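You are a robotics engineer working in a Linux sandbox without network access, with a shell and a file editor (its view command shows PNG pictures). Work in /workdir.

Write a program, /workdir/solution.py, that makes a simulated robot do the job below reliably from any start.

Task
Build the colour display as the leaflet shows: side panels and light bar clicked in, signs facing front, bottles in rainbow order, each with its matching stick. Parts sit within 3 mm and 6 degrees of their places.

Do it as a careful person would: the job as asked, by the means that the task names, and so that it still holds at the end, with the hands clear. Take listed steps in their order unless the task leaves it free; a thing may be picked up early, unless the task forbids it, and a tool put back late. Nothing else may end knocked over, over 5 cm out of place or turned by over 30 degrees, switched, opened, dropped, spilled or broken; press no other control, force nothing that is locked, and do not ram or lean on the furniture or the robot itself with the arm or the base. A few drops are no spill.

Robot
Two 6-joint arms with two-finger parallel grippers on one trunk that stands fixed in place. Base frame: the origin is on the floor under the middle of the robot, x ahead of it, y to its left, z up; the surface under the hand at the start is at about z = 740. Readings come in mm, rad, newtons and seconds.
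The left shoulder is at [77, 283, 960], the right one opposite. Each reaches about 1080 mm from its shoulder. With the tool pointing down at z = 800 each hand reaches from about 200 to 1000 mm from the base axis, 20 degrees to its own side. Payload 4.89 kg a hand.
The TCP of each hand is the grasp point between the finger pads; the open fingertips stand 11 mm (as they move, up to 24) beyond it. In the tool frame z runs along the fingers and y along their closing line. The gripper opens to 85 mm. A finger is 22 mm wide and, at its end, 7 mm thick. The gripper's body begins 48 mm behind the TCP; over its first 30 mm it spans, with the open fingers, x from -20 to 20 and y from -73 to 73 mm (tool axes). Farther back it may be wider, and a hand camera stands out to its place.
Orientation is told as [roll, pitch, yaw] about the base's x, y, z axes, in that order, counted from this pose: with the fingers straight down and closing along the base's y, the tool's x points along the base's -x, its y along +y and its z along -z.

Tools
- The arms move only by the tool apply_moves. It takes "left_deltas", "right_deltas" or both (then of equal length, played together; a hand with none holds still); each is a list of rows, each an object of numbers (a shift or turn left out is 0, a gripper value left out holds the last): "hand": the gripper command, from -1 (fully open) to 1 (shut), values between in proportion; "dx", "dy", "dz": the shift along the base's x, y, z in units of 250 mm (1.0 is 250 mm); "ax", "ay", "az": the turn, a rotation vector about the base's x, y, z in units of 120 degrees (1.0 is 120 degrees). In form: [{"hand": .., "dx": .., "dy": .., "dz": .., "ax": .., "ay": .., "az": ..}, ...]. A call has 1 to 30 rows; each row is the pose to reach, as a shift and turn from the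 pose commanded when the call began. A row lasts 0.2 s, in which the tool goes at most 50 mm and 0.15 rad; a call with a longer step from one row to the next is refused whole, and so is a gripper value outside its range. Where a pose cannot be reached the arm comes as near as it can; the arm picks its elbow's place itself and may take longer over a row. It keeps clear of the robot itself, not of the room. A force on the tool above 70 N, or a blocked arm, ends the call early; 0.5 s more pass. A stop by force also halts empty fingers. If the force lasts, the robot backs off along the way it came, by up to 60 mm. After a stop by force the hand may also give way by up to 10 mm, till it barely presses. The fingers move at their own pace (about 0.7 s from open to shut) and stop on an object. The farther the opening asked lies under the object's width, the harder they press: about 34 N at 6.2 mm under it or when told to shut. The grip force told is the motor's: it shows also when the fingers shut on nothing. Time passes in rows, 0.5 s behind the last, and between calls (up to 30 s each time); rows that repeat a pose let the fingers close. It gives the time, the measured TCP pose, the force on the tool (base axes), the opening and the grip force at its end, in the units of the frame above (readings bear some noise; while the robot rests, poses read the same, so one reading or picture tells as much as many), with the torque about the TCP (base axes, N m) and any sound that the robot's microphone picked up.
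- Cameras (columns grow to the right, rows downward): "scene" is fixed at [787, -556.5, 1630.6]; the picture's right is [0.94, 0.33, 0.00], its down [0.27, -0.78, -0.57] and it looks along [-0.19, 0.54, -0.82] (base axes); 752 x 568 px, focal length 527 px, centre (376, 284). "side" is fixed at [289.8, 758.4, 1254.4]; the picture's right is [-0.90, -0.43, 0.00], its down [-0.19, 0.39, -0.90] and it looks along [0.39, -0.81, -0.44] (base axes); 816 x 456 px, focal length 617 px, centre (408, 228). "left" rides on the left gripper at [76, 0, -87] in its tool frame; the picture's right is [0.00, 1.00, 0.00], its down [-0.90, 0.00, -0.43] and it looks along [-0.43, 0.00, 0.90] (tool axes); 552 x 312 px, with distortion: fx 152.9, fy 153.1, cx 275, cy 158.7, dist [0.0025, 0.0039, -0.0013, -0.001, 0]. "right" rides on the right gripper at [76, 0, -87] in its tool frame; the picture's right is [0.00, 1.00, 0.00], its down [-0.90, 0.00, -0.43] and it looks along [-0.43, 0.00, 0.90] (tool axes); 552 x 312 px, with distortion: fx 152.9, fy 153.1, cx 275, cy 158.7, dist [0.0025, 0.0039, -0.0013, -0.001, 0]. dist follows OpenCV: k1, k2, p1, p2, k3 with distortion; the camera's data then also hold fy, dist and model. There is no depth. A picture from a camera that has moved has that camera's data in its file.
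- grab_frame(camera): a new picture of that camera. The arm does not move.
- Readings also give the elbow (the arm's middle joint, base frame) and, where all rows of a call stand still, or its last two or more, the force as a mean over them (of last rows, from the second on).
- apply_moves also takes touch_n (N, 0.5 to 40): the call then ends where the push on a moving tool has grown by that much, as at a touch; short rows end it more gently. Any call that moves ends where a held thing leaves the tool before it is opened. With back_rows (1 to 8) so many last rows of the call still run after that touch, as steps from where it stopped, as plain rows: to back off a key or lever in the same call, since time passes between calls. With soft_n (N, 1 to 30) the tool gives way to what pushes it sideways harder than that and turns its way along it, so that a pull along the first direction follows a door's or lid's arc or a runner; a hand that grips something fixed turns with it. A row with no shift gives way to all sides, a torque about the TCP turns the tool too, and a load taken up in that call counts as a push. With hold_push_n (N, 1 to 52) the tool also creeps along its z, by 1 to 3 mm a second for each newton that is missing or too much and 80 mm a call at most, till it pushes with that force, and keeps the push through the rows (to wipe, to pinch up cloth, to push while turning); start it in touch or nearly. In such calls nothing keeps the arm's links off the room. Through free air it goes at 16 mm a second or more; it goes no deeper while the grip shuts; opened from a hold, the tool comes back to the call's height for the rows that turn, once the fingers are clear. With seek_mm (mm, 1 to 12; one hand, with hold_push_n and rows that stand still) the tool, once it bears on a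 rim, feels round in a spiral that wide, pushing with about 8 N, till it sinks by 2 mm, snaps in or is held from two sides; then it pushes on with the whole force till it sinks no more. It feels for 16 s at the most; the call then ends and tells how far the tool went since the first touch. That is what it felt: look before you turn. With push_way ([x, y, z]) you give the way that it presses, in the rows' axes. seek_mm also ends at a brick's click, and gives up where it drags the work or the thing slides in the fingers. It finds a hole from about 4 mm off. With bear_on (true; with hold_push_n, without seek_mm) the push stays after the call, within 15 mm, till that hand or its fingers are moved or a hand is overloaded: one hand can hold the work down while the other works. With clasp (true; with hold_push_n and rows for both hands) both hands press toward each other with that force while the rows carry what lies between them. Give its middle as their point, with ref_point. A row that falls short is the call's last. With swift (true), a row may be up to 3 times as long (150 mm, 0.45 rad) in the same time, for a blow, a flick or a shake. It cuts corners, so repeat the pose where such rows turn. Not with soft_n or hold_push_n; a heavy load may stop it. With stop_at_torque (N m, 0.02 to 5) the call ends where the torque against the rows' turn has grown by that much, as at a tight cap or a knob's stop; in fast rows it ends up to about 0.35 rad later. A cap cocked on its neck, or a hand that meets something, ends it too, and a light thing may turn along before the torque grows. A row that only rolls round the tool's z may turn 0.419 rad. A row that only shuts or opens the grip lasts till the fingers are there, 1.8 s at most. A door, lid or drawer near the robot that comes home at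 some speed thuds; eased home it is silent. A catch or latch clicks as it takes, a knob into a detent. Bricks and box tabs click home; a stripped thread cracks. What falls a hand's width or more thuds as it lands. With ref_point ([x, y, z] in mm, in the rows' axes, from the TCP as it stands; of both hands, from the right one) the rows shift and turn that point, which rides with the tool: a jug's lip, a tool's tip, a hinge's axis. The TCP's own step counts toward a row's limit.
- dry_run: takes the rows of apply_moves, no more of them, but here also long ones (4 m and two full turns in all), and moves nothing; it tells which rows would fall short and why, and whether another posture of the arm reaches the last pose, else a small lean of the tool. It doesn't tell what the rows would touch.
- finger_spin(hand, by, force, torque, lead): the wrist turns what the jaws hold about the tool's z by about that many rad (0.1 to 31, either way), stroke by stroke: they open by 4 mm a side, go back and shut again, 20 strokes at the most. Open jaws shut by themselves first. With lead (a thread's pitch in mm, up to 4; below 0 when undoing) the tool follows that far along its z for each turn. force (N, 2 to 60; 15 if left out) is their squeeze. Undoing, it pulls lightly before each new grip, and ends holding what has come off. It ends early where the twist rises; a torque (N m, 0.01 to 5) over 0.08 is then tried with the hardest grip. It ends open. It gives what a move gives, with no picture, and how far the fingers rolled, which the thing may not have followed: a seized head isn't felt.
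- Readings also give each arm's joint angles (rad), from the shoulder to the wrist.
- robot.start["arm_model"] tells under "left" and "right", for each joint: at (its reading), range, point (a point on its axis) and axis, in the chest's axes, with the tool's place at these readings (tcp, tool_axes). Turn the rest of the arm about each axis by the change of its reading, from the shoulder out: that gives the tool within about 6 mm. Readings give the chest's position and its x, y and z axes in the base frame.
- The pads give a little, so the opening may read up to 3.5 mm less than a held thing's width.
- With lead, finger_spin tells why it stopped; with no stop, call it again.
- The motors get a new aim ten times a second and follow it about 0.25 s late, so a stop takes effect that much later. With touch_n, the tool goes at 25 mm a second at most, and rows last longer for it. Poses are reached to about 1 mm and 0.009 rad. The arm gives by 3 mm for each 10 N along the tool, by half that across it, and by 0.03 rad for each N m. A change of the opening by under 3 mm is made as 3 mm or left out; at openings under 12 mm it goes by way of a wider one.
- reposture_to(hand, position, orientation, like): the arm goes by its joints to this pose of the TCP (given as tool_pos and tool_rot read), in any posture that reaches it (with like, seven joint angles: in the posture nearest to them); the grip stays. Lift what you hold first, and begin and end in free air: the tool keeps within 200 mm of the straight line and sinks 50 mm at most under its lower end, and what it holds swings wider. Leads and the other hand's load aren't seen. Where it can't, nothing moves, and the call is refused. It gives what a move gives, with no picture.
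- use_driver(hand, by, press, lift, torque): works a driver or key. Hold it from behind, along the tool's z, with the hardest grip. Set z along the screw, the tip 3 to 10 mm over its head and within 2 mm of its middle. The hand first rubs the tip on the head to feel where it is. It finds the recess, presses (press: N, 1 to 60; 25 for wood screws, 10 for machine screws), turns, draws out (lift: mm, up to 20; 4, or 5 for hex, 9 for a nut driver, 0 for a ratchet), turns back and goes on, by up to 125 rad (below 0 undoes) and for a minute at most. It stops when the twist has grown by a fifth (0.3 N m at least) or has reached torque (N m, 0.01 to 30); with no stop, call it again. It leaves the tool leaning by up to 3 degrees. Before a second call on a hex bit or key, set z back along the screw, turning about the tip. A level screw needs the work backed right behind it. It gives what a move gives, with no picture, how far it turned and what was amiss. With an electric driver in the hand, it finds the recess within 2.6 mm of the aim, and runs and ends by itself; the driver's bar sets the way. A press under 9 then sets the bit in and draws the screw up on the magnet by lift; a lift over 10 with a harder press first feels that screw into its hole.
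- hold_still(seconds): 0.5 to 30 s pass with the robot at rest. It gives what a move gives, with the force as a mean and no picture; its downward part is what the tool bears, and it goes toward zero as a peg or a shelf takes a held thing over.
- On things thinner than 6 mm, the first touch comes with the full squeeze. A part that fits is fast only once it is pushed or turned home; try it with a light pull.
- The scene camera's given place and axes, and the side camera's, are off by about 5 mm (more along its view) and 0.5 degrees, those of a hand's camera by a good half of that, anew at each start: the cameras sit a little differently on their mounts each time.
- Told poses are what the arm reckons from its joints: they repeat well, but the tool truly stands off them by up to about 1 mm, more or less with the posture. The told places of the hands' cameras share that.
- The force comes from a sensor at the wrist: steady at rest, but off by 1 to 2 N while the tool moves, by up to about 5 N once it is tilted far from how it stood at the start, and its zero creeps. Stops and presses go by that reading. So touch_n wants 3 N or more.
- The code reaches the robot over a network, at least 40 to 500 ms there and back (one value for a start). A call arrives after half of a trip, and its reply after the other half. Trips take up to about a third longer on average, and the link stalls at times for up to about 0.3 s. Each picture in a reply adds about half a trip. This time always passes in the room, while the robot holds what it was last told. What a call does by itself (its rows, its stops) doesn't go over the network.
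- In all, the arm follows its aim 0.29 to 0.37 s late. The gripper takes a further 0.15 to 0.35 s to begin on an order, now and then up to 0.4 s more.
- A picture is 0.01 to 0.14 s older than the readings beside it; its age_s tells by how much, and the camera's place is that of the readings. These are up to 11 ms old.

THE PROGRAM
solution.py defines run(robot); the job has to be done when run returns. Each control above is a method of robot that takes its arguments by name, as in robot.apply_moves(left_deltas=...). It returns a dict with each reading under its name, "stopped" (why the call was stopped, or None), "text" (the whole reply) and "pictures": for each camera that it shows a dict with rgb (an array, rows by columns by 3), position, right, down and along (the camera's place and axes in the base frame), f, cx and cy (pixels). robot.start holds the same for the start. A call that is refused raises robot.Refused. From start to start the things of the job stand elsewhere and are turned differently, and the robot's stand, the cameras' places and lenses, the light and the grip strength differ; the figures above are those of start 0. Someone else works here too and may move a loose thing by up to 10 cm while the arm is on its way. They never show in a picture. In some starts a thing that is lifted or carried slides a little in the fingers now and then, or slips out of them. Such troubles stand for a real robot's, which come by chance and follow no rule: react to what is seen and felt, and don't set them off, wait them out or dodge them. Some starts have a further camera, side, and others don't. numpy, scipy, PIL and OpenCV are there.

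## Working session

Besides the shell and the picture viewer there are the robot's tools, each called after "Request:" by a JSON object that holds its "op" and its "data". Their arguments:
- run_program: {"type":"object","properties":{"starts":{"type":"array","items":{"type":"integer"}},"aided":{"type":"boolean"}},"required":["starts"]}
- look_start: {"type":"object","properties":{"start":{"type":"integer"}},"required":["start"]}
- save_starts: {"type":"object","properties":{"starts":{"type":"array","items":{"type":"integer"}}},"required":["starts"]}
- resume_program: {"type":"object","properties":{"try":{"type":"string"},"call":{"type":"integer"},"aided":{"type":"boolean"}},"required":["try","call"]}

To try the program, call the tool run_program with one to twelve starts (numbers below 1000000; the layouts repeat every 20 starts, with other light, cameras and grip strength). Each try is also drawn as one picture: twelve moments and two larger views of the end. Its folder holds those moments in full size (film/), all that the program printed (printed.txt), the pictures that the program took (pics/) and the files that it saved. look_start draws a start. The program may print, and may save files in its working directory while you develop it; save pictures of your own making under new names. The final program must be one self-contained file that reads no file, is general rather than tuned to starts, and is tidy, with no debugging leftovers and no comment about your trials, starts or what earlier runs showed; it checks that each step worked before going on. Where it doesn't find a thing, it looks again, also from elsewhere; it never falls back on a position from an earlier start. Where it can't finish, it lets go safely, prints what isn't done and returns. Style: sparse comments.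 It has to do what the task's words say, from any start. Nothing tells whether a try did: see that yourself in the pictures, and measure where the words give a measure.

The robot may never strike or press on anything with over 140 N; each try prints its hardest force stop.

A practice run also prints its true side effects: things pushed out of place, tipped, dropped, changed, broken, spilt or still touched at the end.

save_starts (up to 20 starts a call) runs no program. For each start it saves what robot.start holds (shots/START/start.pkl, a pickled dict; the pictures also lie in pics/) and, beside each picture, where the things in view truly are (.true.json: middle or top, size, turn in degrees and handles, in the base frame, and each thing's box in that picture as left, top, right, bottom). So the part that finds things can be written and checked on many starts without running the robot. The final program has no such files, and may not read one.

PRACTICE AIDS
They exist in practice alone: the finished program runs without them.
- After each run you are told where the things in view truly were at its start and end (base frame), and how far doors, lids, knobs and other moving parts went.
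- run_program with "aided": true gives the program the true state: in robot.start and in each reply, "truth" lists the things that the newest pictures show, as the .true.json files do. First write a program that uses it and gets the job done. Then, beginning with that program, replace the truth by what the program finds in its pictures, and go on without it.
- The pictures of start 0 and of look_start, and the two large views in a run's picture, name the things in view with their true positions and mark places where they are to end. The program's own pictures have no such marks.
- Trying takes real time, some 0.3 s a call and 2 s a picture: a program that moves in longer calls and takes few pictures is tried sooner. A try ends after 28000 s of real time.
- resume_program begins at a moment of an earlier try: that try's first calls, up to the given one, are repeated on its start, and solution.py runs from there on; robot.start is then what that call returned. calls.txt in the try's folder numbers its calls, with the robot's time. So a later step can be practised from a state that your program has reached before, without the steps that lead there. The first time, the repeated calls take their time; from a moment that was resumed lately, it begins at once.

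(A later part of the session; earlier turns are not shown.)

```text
  File "solution.py", line 865, in spot
    found = [(*self.measure(part, T, views), rating) for T, rating in found[:2] if rating > 0.2]
               ~~~~~~~~~~~~^^^^^^^^^^^^^^^^
  File "solution.py", line 853, in measure
    return favour_first([refine(part.shape, upright @ pose((0, 0, 0), *lean), views, others, (2, 2, 0.3, *part.play))
           ^^^^^^^^^^^^
NameError: name 'favour_first' is not defined

start 12: the program crashed; ended at 90 s after 46 calls; force stops 0; side effects: none; picture: runs/016_start12/film.png
truly, at the start (base frame, mm): upper display shelf middle [829.0, -100.0, 756.0], turned -90.0 degrees; header sign middle [845.0, -378.0, 809.0], turned -90.0 degrees; red tester bottle middle [707.0, 110.0, 784.0], turned -115.0 degrees; orange tester bottle middle [642.0, 190.0, 784.0], turned -78.0 degrees; yellow tester bottle middle [707.0, 165.0, 784.0], turned -91.0 degrees; red tester stick middle [630.0, -433.0, 788.0], turned -90.0 degrees; orange tester stick middle [680.0, -364.0, 788.0], turned -90.0 degrees; yellow tester stick middle [630.0, -295.0, 788.0], turned -90.0 degrees; green tester bottle middle [642.0, 245.0, 784.0], turned -104.0 degrees; blue tester bottle middle [707.0, 220.0, 784.0], turned -67.0 degrees; purple tester bottle middle [642.0, 85.0, 784.0], turned -80.0 degrees; pink tester bottle middle [642.0, 135.0, 784.0], turned -93.0 degrees; green tester stick middle [630.0, -387.0, 788.0], turned -90.0 degrees; blue tester stick middle [680.0, -318.0, 788.0], turned -90.0 degrees; purple tester stick middle [680.0, -410.0, 788.0], turned -90.0 degrees; pink tester stick middle [630.0, -341.0, 788.0], turned -90.0 degrees
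truly, at the end (base frame, mm): upper display shelf middle [829.0, -100.0, 756.0], turned -90.0 degrees; header sign middle [845.0, -378.0, 809.0], turned -90.0 degrees; red tester bottle middle [707.0, 110.0, 784.0], turned -115.0 degrees; orange tester bottle middle [642.0, 190.0, 784.0], turned -78.0 degrees; yellow tester bottle middle [707.0, 165.0, 784.0], turned -91.0 degrees; red tester stick middle [630.0, -433.0, 788.0], turned -90.0 degrees; orange tester stick middle [680.0, -364.0, 788.0], turned -90.0 degrees; yellow tester stick middle [630.0, -295.0, 788.0], turned -90.0 degrees; green tester bottle middle [642.0, 245.0, 784.0], turned -104.0 degrees; blue tester bottle middle [707.0, 220.0, 784.0], turned -67.0 degrees; purple tester bottle middle [642.0, 85.0, 784.0], turned -80.0 degrees; pink tester bottle middle [642.0, 135.0, 784.0], turned -93.0 degrees; green tester stick middle [630.0, -387.0, 788.0], turned -90.0 degrees; blue tester stick middle [680.0, -318.0, 788.0], turned -90.0 degrees; purple tester stick middle [680.0, -410.0, 788.0], turned -90.0 degrees; pink tester stick middle [630.0, -341.0, 788.0], turned -90.0 degrees
Traceback (most recent call last):
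  File "solution.py", line 1329, in run
    try: _run(robot)
         ~~~~^^^^^^^
  File "solution.py", line 1257, in run
    job.build()
    ~~~~~~~~~^^
  File "solution.py", line 1281, in g
    r=f(s,*a,**k)
  File "solution.py", line 1238, in build
    self.take_stock()
    ~~~~~~~~~~~~~~~^^
  File "solution.py", line 879, in take_stock
    if self.spot(part, views, False) and part.holder:
       ~~~~~~~~~^^^^^^^^^^^^^^^^^^^^
  File "solution.py", line 1281, in g
    r=f(s,*a,**k)
  File "solution.py", line 865, in spot
    found = [(*self.measure(part, T, views), rating) for T, rating in found[:2] if rating > 0.2]
               ~~~~~~~~~~~~^^^^^^^^^^^^^^^^
  File "solution.py", line 853, in measure
    return favour_first([refine(part.shape, upright @ pose((0, 0, 0), *lean), views, others, (2, 2, 0.3, *part.play))
           ^^^^^^^^^^^^
NameError: name 'favour_first' is not defined

start 14: the program crashed; ended at 97 s after 46 calls; force stops 0; side effects: none; picture: runs/016_start14/film.png
truly, at the start (base frame, mm): upper display shelf middle [779.0, -100.0, 756.0], turned -90.0 degrees; header sign middle [795.0, -378.0, 809.0], turned -90.0 degrees; red tester bottle middle [657.0, 110.0, 784.0], turned -115.0 degrees; orange tester bottle middle [592.0, 190.0, 784.0], turned -78.0 degrees; yellow tester bottle middle [657.0, 165.0, 784.0], turned -91.0 degrees; red tester stick middle [580.0, -433.0, 788.0], turned -90.0 degrees; orange tester stick middle [630.0, -364.0, 788.0], turned -90.0 degrees; yellow tester stick middle [580.0, -295.0, 788.0], turned -90.0 degrees; green tester bottle middle [592.0, 245.0, 784.0], turned -104.0 degrees; blue tester bottle middle [657.0, 220.0, 784.0], turned -67.0 degrees; purple tester bottle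 middle [592.0, 85.0, 784.0], turned -80.0 degrees; pink tester bottle middle [592.0, 135.0, 784.0], turned -93.0 degrees; green tester stick middle [580.0, -387.0, 788.0], turned -90.0 degrees; blue tester stick middle [630.0, -318.0, 788.0], turned -90.0 degrees; purple tester stick middle [630.0, -410.0, 788.0], turned -90.0 degrees; pink tester stick middle [580.0, -341.0, 788.0], turned -90.0 degrees
truly, at the end (base frame, mm): upper display shelf middle [779.0, -100.0, 756.0], turned -90.0 degrees; header sign middle [795.0, -378.0, 809.0], turned -90.0 degrees; red tester bottle middle [657.0, 110.0, 784.0], turned -115.0 degrees; orange tester bottle middle [592.0, 190.0, 784.0], turned -78.0 degrees; yellow tester bottle middle [657.0, 165.0, 784.0], turned -91.0 degrees; red tester stick middle [580.0, -433.0, 788.0], turned -90.0 degrees; orange tester stick middle [630.0, -364.0, 788.0], turned -90.0 degrees; yellow tester stick middle [580.0, -295.0, 788.0], turned -90.0 degrees; green tester bottle middle [592.0, 245.0, 784.0], turned -104.0 degrees; blue tester bottle middle [657.0, 220.0, 784.0], turned -67.0 degrees; purple tester bottle middle [592.0, 85.0, 784.0], turned -80.0 degrees; pink tester bottle middle [592.0, 135.0, 784.0], turned -93.0 degrees; green tester stick middle [580.0, -387.0, 788.0], turned -90.0 degrees; blue tester stick middle [630.0, -318.0, 788.0], turned -90.0 degrees; purple tester stick middle [630.0, -410.0, 788.0], turned -90.0 degrees; pink tester stick middle [580.0, -341.0, 788.0], turned -90.0 degrees
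Traceback (most recent call last):
  File "solution.py", line 1329, in run
    try: _run(robot)
         ~~~~^^^^^^^
  File "solution.py", line 1257, in run
    job.build()
    ~~~~~~~~~^^
  File "solution.py", line 1281, in g
    r=f(s,*a,**k)
  File "solution.py", line 1238, in build
    self.take_stock()
    ~~~~~~~~~~~~~~~^^
  File "solution.py", line 879, in take_stock
    if self.spot(part, views, False) and part.holder:
       ~~~~~~~~~^^^^^^^^^^^^^^^^^^^^
  File "solution.py", line 1281, in g
    r=f(s,*a,**k)
  File "solution.py", line 865, in spot
    found = [(*self.measure(part, T, views), rating) for T, rating in found[:2] if rating > 0.2]
               ~~~~~~~~~~~~^^^^^^^^^^^^^^^^
  File "solution.py", line 853, in measure
    return favour_first([refine(part.shape, upright @ pose((0, 0, 0), *lean), views, others, (2, 2, 0.3, *part.play))
           ^^^^^^^^^^^^
NameError: name 'favour_first' is not defined

start 16: the program crashed; ended at 92 s after 46 calls; force stops 0; side effects: none; picture: runs/016_start16/film.png
truly, at the start (base frame, mm): upper display shelf middle [829.0, -50.0, 756.0], turned -90.0 degrees; header sign middle [845.0, -328.0, 809.0], turned -90.0 degrees; red tester bottle middle [707.0, 160.0, 784.0], turned -115.0 degrees; orange tester bottle middle [642.0, 240.0, 784.0], turned -78.0 degrees; yellow tester bottle middle [707.0, 215.0, 784.0], turned -91.0 degrees; red tester stick middle [630.0, -383.0, 788.0], turned -90.0 degrees; orange tester stick middle [680.0, -314.0, 788.0], turned -90.0 degrees; yellow tester stick middle [630.0, -245.0, 788.0], turned -90.0 degrees; green tester bottle middle [642.0, 295.0, 784.0], turned -104.0 degrees; blue tester bottle middle [707.0, 270.0, 784.0], turned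 -67.0 degrees; purple tester bottle middle [642.0, 135.0, 784.0], turned -80.0 degrees; pink tester bottle middle [642.0, 185.0, 784.0], turned -93.0 degrees; green tester stick middle [630.0, -337.0, 788.0], turned -90.0 degrees; blue tester stick middle [680.0, -268.0, 788.0], turned -90.0 degrees; purple tester stick middle [680.0, -360.0, 788.0], turned -90.0 degrees; pink tester stick middle [630.0, -291.0, 788.0], turned -90.0 degrees
truly, at the end (base frame, mm): upper display shelf middle [829.0, -50.0, 756.0], turned -90.0 degrees; header sign middle [845.0, -328.0, 809.0], turned -90.0 degrees; red tester bottle middle [707.0, 160.0, 784.0], turned -115.0 degrees; orange tester bottle middle [642.0, 240.0, 784.0], turned -78.0 degrees; yellow tester bottle middle [707.0, 215.0, 784.0], turned -91.0 degrees; red tester stick middle [630.0, -383.0, 788.0], turned -90.0 degrees; orange tester stick middle [680.0, -314.0, 788.0], turned -90.0 degrees; yellow tester stick middle [630.0, -245.0, 788.0], turned -90.0 degrees; green tester bottle middle [642.0, 295.0, 784.0], turned -104.0 degrees; blue tester bottle middle [707.0, 270.0, 784.0], turned -67.0 degrees; purple tester bottle middle [642.0, 135.0, 784.0], turned -80.0 degrees; pink tester bottle middle [642.0, 185.0, 784.0], turned -93.0 degrees; green tester stick middle [630.0, -337.0, 788.0], turned -90.0 degrees; blue tester stick middle [680.0, -268.0, 788.0], turned -90.0 degrees; purple tester stick middle [680.0, -360.0, 788.0], turned -90.0 degrees; pink tester stick middle [630.0, -291.0, 788.0], turned -90.0 degrees
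Traceback (most recent call last):
  File "solution.py", line 1329, in run
    try: _run(robot)
         ~~~~^^^^^^^
  File "solution.py", line 1257, in run
    job.build()
    ~~~~~~~~~^^
  File "solution.py", line 1281, in g
    r=f(s,*a,**k)
  File "solution.py", line 1238, in build
    self.take_stock()
    ~~~~~~~~~~~~~~~^^
  File "solution.py", line 879, in take_stock
    if self.spot(part, views, False) and part.holder:
       ~~~~~~~~~^^^^^^^^^^^^^^^^^^^^
  File "solution.py", line 1281, in g
    r=f(s,*a,**k)
  File "solution.py", line 865, in spot
    found = [(*self.measure(part, T, views), rating) for T, rating in found[:2] if rating > 0.2]
               ~~~~~~~~~~~~^^^^^^^^^^^^^^^^
  File "solution.py", line 853, in measure
    return favour_first([refine(part.shape, upright @ pose((0, 0, 0), *lean), views, others, (2, 2, 0.3, *part.play))
           ^^^^^^^^^^^^
NameError: name 'favour_first' is not defined

start 18: the program crashed; ended at 107 s after 46 calls; force stops 0; side effects: none; picture: runs/016_start18/film.png
truly, at the start (base frame, mm): upper display shelf middle [805.0, -111.0, 756.0], turned -93.0 degrees; header sign middle [795.0, -378.0, 809.0], turned -90.0 degrees; red tester bottle middle [657.0, 110.0, 784.0], turned -115.0 degrees; orange tester bottle middle [592.0, 190.0, 784.0], turned -78.0 degrees; yellow tester bottle middle [657.0, 165.0, 784.0], turned -91.0 degrees; red tester stick middle [580.0, -433.0, 788.0], turned -90.0 degrees; orange tester stick middle [630.0, -364.0, 788.0], turned -90.0 degrees; yellow tester stick middle [580.0, -295.0, 788.0], turned -90.0 degrees; green tester bottle middle [592.0, 245.0, 784.0], turned -104.0 degrees; blue tester bottle middle [657.0, 220.0, 784.0], turned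 -67.0 degrees; purple tester bottle middle [592.0, 85.0, 784.0], turned -80.0 degrees; pink tester bottle middle [592.0, 135.0, 784.0], turned -93.0 degrees; green tester stick middle [580.0, -387.0, 788.0], turned -90.0 degrees; blue tester stick middle [630.0, -318.0, 788.0], turned -90.0 degrees; purple tester stick middle [630.0, -410.0, 788.0], turned -90.0 degrees; pink tester stick middle [580.0, -341.0, 788.0], turned -90.0 degrees
truly, at the end (base frame, mm): upper display shelf middle [805.0, -111.0, 756.0], turned -93.0 degrees; header sign middle [795.0, -378.0, 809.0], turned -90.0 degrees; red tester bottle middle [657.0, 110.0, 784.0], turned -115.0 degrees; orange tester bottle middle [592.0, 190.0, 784.0], turned -78.0 degrees; yellow tester bottle middle [657.0, 165.0, 784.0], turned -91.0 degrees; red tester stick middle [580.0, -433.0, 788.0], turned -90.0 degrees; orange tester stick middle [630.0, -364.0, 788.0], turned -90.0 degrees; yellow tester stick middle [580.0, -295.0, 788.0], turned -90.0 degrees; green tester bottle middle [592.0, 245.0, 784.0], turned -104.0 degrees; blue tester bottle middle [657.0, 220.0, 784.0], turned -67.0 degrees; purple tester bottle middle [592.0, 85.0, 784.0], turned -80.0 degrees; pink tester bottle middle [592.0, 135.0, 784.0], turned -93.0 degrees; green tester stick middle [580.0, -387.0, 788.0], turned -90.0 degrees; blue tester stick middle [630.0, -318.0, 788.0], turned -90.0 degrees; purple tester stick middle [630.0, -410.0, 788.0], turned -90.0 degrees; pink tester stick middle [580.0, -341.0, 788.0], turned -90.0 degrees
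Traceback (most recent call last):
  File "solution.py", line 1329, in run
    try: _run(robot)
         ~~~~^^^^^^^
  File "solution.py", line 1257, in run
    job.build()
    ~~~~~~~~~^^
  File "solution.py", line 1281, in g
    r=f(s,*a,**k)
  File "solution.py", line 1238, in build
    self.take_stock()
    ~~~~~~~~~~~~~~~^^
  File "solution.py", line 879, in take_stock
    if self.spot(part, views, False) and part.holder:
       ~~~~~~~~~^^^^^^^^^^^^^^^^^^^^
  File "solution.py", line 1281, in g
    r=f(s,*a,**k)
  File "solution.py", line 865, in spot
    found = [(*self.measure(part, T, views), rating) for T, rating in found[:2] if rating > 0.2]
               ~~~~~~~~~~~~^^^^^^^^^^^^^^^^
  File "solution.py", line 853, in measure
    return favour_first([refine(part.shape, upright @ pose((0, 0, 0), *lean), views, others, (2, 2, 0.3, *part.play))
           ^^^^^^^^^^^^
NameError: name 'favour_first' is not defined

start 19: the program crashed; ended at 98 s after 46 calls; force stops 0; side effects: none; picture: runs/016_start19/film.png
truly, at the start (base frame, mm): upper display shelf middle [829.0, -50.0, 756.0], turned -90.0 degrees; header sign middle [845.0, -328.0, 809.0], turned -90.0 degrees; red tester bottle middle [707.0, 160.0, 784.0], turned -115.0 degrees; orange tester bottle middle [642.0, 240.0, 784.0], turned -78.0 degrees; yellow tester bottle middle [707.0, 215.0, 784.0], turned -91.0 degrees; red tester stick middle [630.0, -383.0, 788.0], turned -90.0 degrees; orange tester stick middle [680.0, -314.0, 788.0], turned -90.0 degrees; yellow tester stick middle [630.0, -245.0, 788.0], turned -90.0 degrees; green tester bottle middle [642.0, 295.0, 784.0], turned -104.0 degrees; blue tester bottle middle [707.0, 270.0, 784.0], turned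 -67.0 degrees; purple tester bottle middle [642.0, 135.0, 784.0], turned -80.0 degrees; pink tester bottle middle [642.0, 185.0, 784.0], turned -93.0 degrees; green tester stick middle [630.0, -337.0, 788.0], turned -90.0 degrees; blue tester stick middle [680.0, -268.0, 788.0], turned -90.0 degrees; purple tester stick middle [680.0, -360.0, 788.0], turned -90.0 degrees; pink tester stick middle [630.0, -291.0, 788.0], turned -90.0 degrees
truly, at the end (base frame, mm): upper display shelf middle [829.0, -50.0, 756.0], turned -90.0 degrees; header sign middle [845.0, -328.0, 809.0], turned -90.0 degrees; red tester bottle middle [707.0, 160.0, 784.0], turned -115.0 degrees; orange tester bottle middle [642.0, 240.0, 784.0], turned -78.0 degrees; yellow tester bottle middle [707.0, 215.0, 784.0], turned -91.0 degrees; red tester stick middle [630.0, -383.0, 788.0], turned -90.0 degrees; orange tester stick middle [680.0, -314.0, 788.0], turned -90.0 degrees; yellow tester stick middle [630.0, -245.0, 788.0], turned -90.0 degrees; green tester bottle middle [642.0, 295.0, 784.0], turned -104.0 degrees; blue tester bottle middle [707.0, 270.0, 784.0], turned -67.0 degrees; purple tester bottle middle [642.0, 135.0, 784.0], turned -80.0 degrees; pink tester bottle middle [642.0, 185.0, 784.0], turned -93.0 degrees; green tester stick middle [630.0, -337.0, 788.0], turned -90.0 degrees; blue tester stick middle [680.0, -268.0, 788.0], turned -90.0 degrees; purple tester stick middle [680.0, -360.0, 788.0], turned -90.0 degrees; pink tester stick middle [630.0, -291.0, 788.0], turned -90.0 degrees
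Traceback (most recent call last):
  File "solution.py", line 1329, in run
    try: _run(robot)
         ~~~~^^^^^^^
  File "solution.py", line 1257, in run
    job.build()
    ~~~~~~~~~^^
  File "solution.py", line 1281, in g
    r=f(s,*a,**k)
  File "solution.py", line 1238, in build
    self.take_stock()
    ~~~~~~~~~~~~~~~^^
  File "solution.py", line 879, in take_stock
    if self.spot(part, views, False) and part.holder:
       ~~~~~~~~~^^^^^^^^^^^^^^^^^^^^
  File "solution.py", line 1281, in g
    r=f(s,*a,**k)
  File "solution.py", line 865, in spot
    found = [(*self.measure(part, T, views), rating) for T, rating in found[:2] if rating > 0.2]
               ~~~~~~~~~~~~^^^^^^^^^^^^^^^^
  File "solution.py", line 853, in measure
    return favour_first([refine(part.shape, upright @ pose((0, 0, 0), *lean), views, others, (2, 2, 0.3, *part.play))
           ^^^^^^^^^^^^
NameError: name 'favour_first' is not defined
```

```bash
cd /workdir && cat dev/mk.sh && wc -l src/* && cat src/a_geo.py src/b_kit.py
```

```text
cd /workdir; cat src/[a-y]_*.py $@ > solution.py; python3 -m py_compile solution.py; wc -l solution.py; date
  165 src/a_geo.py
  156 src/b_kit.py
  258 src/c_vis.py
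  139 src/d_hand.py
  545 src/e_job.py
   67 src/z_dev.py
 1330 total
"""Builds the colour display in the order of its leaflet.

Lengths are in mm, poses are 4x4 matrices. A part's frame has its origin under
the middle of its foot, x toward the back of the display and z up.
"""
from functools import lru_cache
from itertools import groupby, product

import cv2
import numpy as np
from numpy.linalg import inv, norm
from scipy import ndimage
from scipy.spatial import ConvexHull
from scipy.spatial.transform import Rotation

UP = np.array([0.0, 0.0, 1.0])
DOWN = np.diag([-1.0, 1.0, -1.0, 1.0])


class Failed(Exception):
    """A step did not work."""


# ---------------------------------------------------------------- poses

def pose(at=(0, 0, 0), roll=0, pitch=0, yaw=0):
    T = np.eye(4)
    T[:3, :3] = Rotation.from_euler("xyz", [roll, pitch, yaw], degrees=True).as_matrix()
    T[:3, 3] = at
    return T


def moved(T, shift=(0, 0, 0), turn=(0, 0, 0)):
    """T shifted, and turned about its own origin, in the outer frame's axes."""
    T = T.copy()
    T[:3, 3] += shift
    T[:3, :3] = Rotation.from_rotvec(turn).as_matrix() @ T[:3, :3]
    return T


def gap(A, B):
    """The shift and the turn that lead from A to B."""
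    return B[:3, 3] - A[:3, 3], Rotation.from_matrix(B[:3, :3] @ A[:3, :3].T).as_rotvec()


def nudge(x):
    """Poses from shifts and rotation vectors in degrees."""
    T = np.tile(np.eye(4), (*x.shape[:-1], 1, 1))
    T[..., :3, :3] = Rotation.from_rotvec(np.radians(x[..., 3:6])).as_matrix()
    T[..., :3, 3] = x[..., :3]
    return T


def apply(T, points):
    return np.asarray(points) @ T[:3, :3].T + T[:3, 3]


def heading(T):
    return np.degrees(np.arctan2(T[1, 0] - T[0, 1], T[0, 0] + T[1, 1]))


def tilt(T):
    return np.degrees(np.arccos(np.clip(T[2, 2], -1, 1)))


def unit(v):
    return v / (norm(v, axis=-1, keepdims=True) + 1e-9)


def dot(a, b):
    return (a * b).sum(-1)


# ---------------------------------------------------------------- shapes

class Solid:
    """A convex piece of one colour. Edge samples hold point, direction and both faces' normals."""

    def __init__(self, colour, points):
        self.colour = colour
        hull = ConvexHull(np.array(points, float))
        self.corners = hull.points[hull.vertices]
        self.faces = hull.points[hull.simplices]
        self.planes = np.unique(hull.equations.round(5), axis=0)
        edges = []
        for i, (corners, others) in enumerate(zip(hull.simplices, hull.neighbors)):
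            for k, j in enumerate(others):
                n, m = hull.equations[[i, j], :3]
                if j > i and n @ m < 0.9999:
                    edges += edge(*hull.points[np.delete(corners, k)], n, m)
        self.edges = np.array(edges)


def edge(a, b, n, m):
    count = int(np.ceil(min(norm(b - a) / 2, 8 + norm(b - a) / 6)))
    return [(a + (b - a) * (i + 0.5) / count, unit(b - a), n, m) for i in range(count)]


def grid(xs, ys, zs):
    return np.stack(np.meshgrid(xs, ys, zs), -1).reshape(-1, 3).astype(float)


def box(colour, xs, ys, zs):
    return Solid(colour, grid(xs, ys, zs))


def slab(colour, depth, width, zs):
    return box(colour, (-depth / 2, depth / 2), (-width / 2, width / 2), zs)


def circle(x, y, r, z, count=20):
    turns = np.arange(count) * 2 * np.pi / count
    return [(x + r * np.cos(a), y + r * np.sin(a), z) for a in turns]


def oblong(x, y, depth, width, z):
    return [(x + a * depth / 2, y + b * width / 2, z) for a, b in ((1, 1), (-1, 1), (-1, -1), (1, -1))]


def turned(colour, profile, y=0):
    return Solid(colour, [p for r, z in profile for p in circle(0, y, r, z)])


def plate(depth, width, height, r):
    corners = oblong(0, 0, depth - 2 * r, width - 2 * r, 0)
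    return Solid("white", [p for x, y, _ in corners for z in (0, height) for p in circle(x, y, r, z, 12)])


class Shape:
    """Convex solids, the outlines of holes in their top, and marks to know it by.

    A mark is a colour, a weight (below 0 where that colour must not show) and points.
    """

    def __init__(self, solids, marks=(), holes=()):
        self.solids, self.marks = solids, marks
        rims = []
        for outline in map(np.array, holes):
            for a, b in zip(outline, np.roll(outline, -1, 0)):
                rims += edge(a, b, UP, np.cross(UP, unit(b - a)))
        self.rims = np.array(rims).reshape(-1, 4, 3)
        skin = []
        for a, b, c in np.concatenate([s.faces for s in solids]):
            u = np.linspace(0, 1, int(max(norm(b - a), norm(c - a)) / 2.5) + 2)[:, None, None]
            v = np.linspace(0, 1, int(norm(c - b) / 2.5) + 2)[:, None]
            skin.append((a + u * (b - a + v * (c - b))).reshape(-1, 3))
        skin = np.concatenate([s.corners for s in solids] + skin)
        self.skin = skin[np.unique(np.round(skin / 2) @ [1e6, 1e3, 1], return_index=True)[1]]


def fingertip(width):
    """How far the fingers reach beyond the TCP."""
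    return np.sqrt(57.5 ** 2 - (width / 2 - 5.5) ** 2) - 33


@lru_cache(maxsize=None)
def gripper(width):
    h, t = width / 2, fingertip(width)
    finger = [(h, t), (h + 7, t), (h + 11, t - 6), (h + 11, t - 42), (h, t - 42)]
    links = [(h, t - 39), (h + 13, t - 39), (h + 30, t - 46), (61 + h / 4, -62 - h / 2), (5, -80)]
    solids = [Solid(None, [(x, side * y, z) for y, z in outline for x in (-half, half)])
              for outline, half in ((finger, 11), (links, 19)) for side in (-1, 1)]
    return Shape(solids + [
        slab(None, 40, 44, (-80, -47)), turned(None, [(28, -60), (39, -80), (45, -200)]),
        box(None, (-56, -30), (-16, 16), (-120, -82)), box(None, (62, 102), (-24, 24), (-122, -80))])


# ---------------------------------------------------------------- the kit

UPPER = {"red": 82, "orange": 12, "yellow": -58}
LOWER = {"green": 117, "blue": 47, "purple": -23, "pink": -93}
STICK_ASIDE = -33


def across(half, count=2):
    return np.linspace(-half, half, count)


def tester_holes(x, row, z):
    return ([circle(x, y, 13.75, z) for y in row.values()]
            + [oblong(x, y + STICK_ASIDE, 3.6, 9, z) for y in row.values()])


def white_top(depth, width, z):
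    x, y = depth / 2, width / 2
    return [("white", 1, grid(across(x - 5, 3), across(y - 5, 7), z)),
            ("white", -0.4, grid(across(x + 12), across(y - 20, 4), z)),
            ("white", -0.4, grid(across(x - 5, 3), across(y + 12), z))]


BASE = Shape([plate(140, 290, 16, 8)], white_top(140, 290, 16),
             tester_holes(-26, LOWER, 16) + [oblong(-59, 0, 4.6, 181, 16)]
             + [oblong(40, y, 36.4, 6.4, 16) for y in (-128, 128)]
             + [circle(40, y, 3.2, 16, 8) for y in (-70, 70)])
SHELF = Shape([plate(56, 290, 14, 5)], white_top(56, 290, 14),
              tester_holes(-9, UPPER, 14) + [oblong(19, 0, 4.6, 121, 14)]
              + [oblong(0, y, 23, 7.2, 14) for y in (-128, 128)])
PANEL = Shape([slab("plum", 54, 6, (10, 68)), slab("plum", 35, 6, (0, 12)), slab("plum", 22, 6, (66, 80))],
              [("plum", 1, grid(across(24, 4), 0, (14, 30, 48, 65))), ("plum", 0.3, grid(across(8), 0, (72, 77))),
               ("plum", -0.4, grid(across(33), 0, (20, 40, 60, 78)))])
BAR = Shape([slab("cream", 15, 174, (17, 22)), slab("steel", 18, 180, (8, 18))]
            + [turned(None, [(2.5, 0), (2.5, 9)], y) for y in (-70, 70)], white_top(18, 180, 22))
HEADER = Shape([slab("plum", 4, 190, (11, 115)), slab("plum", 4, 120, (0, 13))],
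               [("plum", 1, grid(-2, across(88, 9), 111)), ("plum", 0.5, grid(-2, (-90, -72, 72, 90), (80, 95)))]
               + [(colour, 0.2, grid(-2, 75 - 25 * i, (30, 55))) for i, colour in enumerate([*UPPER, *LOWER])])
SIGN = Shape([slab("gold", 4, 180, (0, 28))],
             [("gold", 1, grid(0, across(86, 12), (12, 25))), ("gold", -0.4, grid(0, across(98), (12, 25))),
              ("gold", -0.3, grid(0, across(60, 3), 42))])


def bottle(colour):
    return Shape([turned(colour, [(12, 0), (13, 2), (13, 29), (11.7, 33.5), (8, 37)]),
                  turned("black", [(7.5, 38.5), (7, 70)])],
                 [(colour, 1, grid(across(7), across(7), (8, 18, 29))),
                  ("black", 0.6, grid(across(3), across(3), (44, 55, 66))),
                  (colour, -0.4, grid(across(17), across(17), 18))])


def stick(colour):
    outline = [(6.5, 52), (7, 60), (6.8, 68), (5.6, 74), (3.4, 77.7), (1, 79)]
    nail = [(x + 3.6 * (k * half / 7) ** 2, k * half, z)
            for half, z in outline for k in (-1, -0.6, 0, 0.6, 1) for x in (-1.25, 0)]
    return Shape([Solid(colour, nail), slab("ivory", 2.5, 8, (0, 52))],
                 [(colour, 1, grid(0.5, across(4, 3), (55, 61, 67, 73))),
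                  ("white", 0.3, grid(0, across(1.5), (8, 20, 30, 40, 47))),
                  ("white", -0.15, grid(0, across(9), (8, 20, 30, 40))),
                  (colour, -0.4, grid(0, across(12), (56, 70))), (colour, -0.4, grid(0, across(3), (42, 88)))])


def grips(at, yaws, pitches, beyond):
    """Tool poses in a part's frame that pinch it at a point so far beyond the TCP."""
    return [pose(at, pitch=pitch, yaw=yaw) @ DOWN @ pose((0, 0, -beyond)) for pitch in pitches for yaw in yaws]


class Part:
    holder = 0       # how deep it stands in its holder
    stand = 0        # its foot's height over the board there
    turns = range(-90, 90, 6)
    alike = (0,)     # turns about z that leave it the same
    leans = ((0, 0),)  # rolls and pitches at which it may rest in a slot
    play = (1.5, 1.5, 2)
    clicks = False
    lean_in = 0      # pitch at which it is put in
    sink = 6         # how far under its seat it is pushed while feeling for it
    clearance = 10   # how much wider than it the fingers open to let go
    sweeps = ()      # to stand it upright: the fingertips' height, pitch and yaw, two openings, strokes along x
    pinches = ()     # where to take it when it has fallen: a frame whose y is the closing line, and a width

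    def __init__(self, name, shape, on, seat, depth):
        self.name, self.shape, self.on, self.place, self.depth = name, shape, on, pose(seat), depth
        self.pose = None
        self.middle = (shape.skin.min(0) + shape.skin.max(0)) / 2

    @property
    def seat(self):
        return self.on.pose @ self.place

    def in_seat(self):
        return norm(gap(self.seat, self.pose)[0]) < 3 and tilt(self.pose) < 12

    def straight(self):
        return self.in_seat() and tilt(self.pose) < (3 if self.sweeps else 5.5)


class Panel(Part):
    holder, stand, width, clicks, alike = 10, 2, 6, True, (0, 180)
    grips = grips((0, 0, 62), (0,), (-10, -22), 12)
    pinches = [(pose((0, 0, 24), yaw=90), 54)]


class Bar(Part):
    stand, width, clicks, alike, play = 3, 18, True, (0, 180), (0.4, 1, 2)
    grips = grips((0, 0, 13), (90, -90), (0,), 22)
    pinches = [(pose((0, y, 14), **turn), width) for y in (-48, 48)
               for turn, width in (({"roll": 90}, 14), ({"yaw": 90}, 18))]


class Shelf(Part):
    width, turns, play = 56, range(0, 360, 6), (0.1, 0.1, 2)
    grips = grips((0, 0, 7), (90, -90), (0,), 15.3)


class Header(Part):
    holder, stand, width, turns, play = 11, 2, 4, range(0, 360, 8), (0.3, 2, 1.5)
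    leans = ((0, 0), (0, -6.5), (0, 6.5))
    grips = grips((0, 0, 103), (90, -90), (0,), 12)
    sweeps = [(107, 0, 90, 40, 40, (-18, 18, 0))]


class Sign(Part):
    holder, stand, width, play, lean_in, sink, clearance = 10, 1.5, 4, (0.3, 1.5, 1.5), -6, -3, 4
    grips = grips((0, 0, 24), (90, -90), (0,), 21.5)
    pinches = [(pose((0, y, 14), roll=90), 28) for y in (-48, 48)]


class Bottle(Part):
    holder, width, turns, play = 6, 15, (0,), (0.3, 0.3, 0)
    alike = (0, 30, -30, 60, -60, 90, -90)
    grips = grips((0, 0, 57), (0,), (-10, -22), 12)
    pinches = [(pose((0, 0, 14), yaw=yaw), 26) for yaw in range(0, 180, 10)]


class Stick(Part):
    holder, width, turns, clearance = 16, 14, (0,), 7
    leans = ((0, 0), (0, -6), (0, 6), (-6, 0), (6, 0))
    grips = grips((1.5, 0, 66), (0,), (-10, -22), 12)
    sweeps = [(69, -20, 90, 28, 7.5, (-6, 3.2)), (70, -12, 0, 32, 17, ())]
    pinches = [(pose((0, 0, 20)), 8)]


def leaflet(base):
    """The parts in the order in which they go on."""
    shelf = Shelf("shelf", SHELF, base, (40, 0, 74), 12)
    parts = [Panel("right side panel", PANEL, base, (40, -128, 6), 10),
             Panel("left side panel", PANEL, base, (40, 128, 6), 10),
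             Bar("light bar", BAR, base, (40, 0, 8), 8),
             shelf, Header("header sign", HEADER, shelf, (19, 0, 4), 10)]
    for row, on, x, z in ((UPPER, shelf, -9, 5), (LOWER, base, -26, 7)):
        parts += [Bottle(c + " bottle", bottle(c), on, (x, y, z), 9) for c, y in row.items()]
        parts += [Stick(c + " stick", stick(c), on, (x, y + STICK_ASIDE, z), 9) for c, y in row.items()]
    return parts + [Sign("front sign", SIGN, base, (-59, 0, 8), 8)]
```

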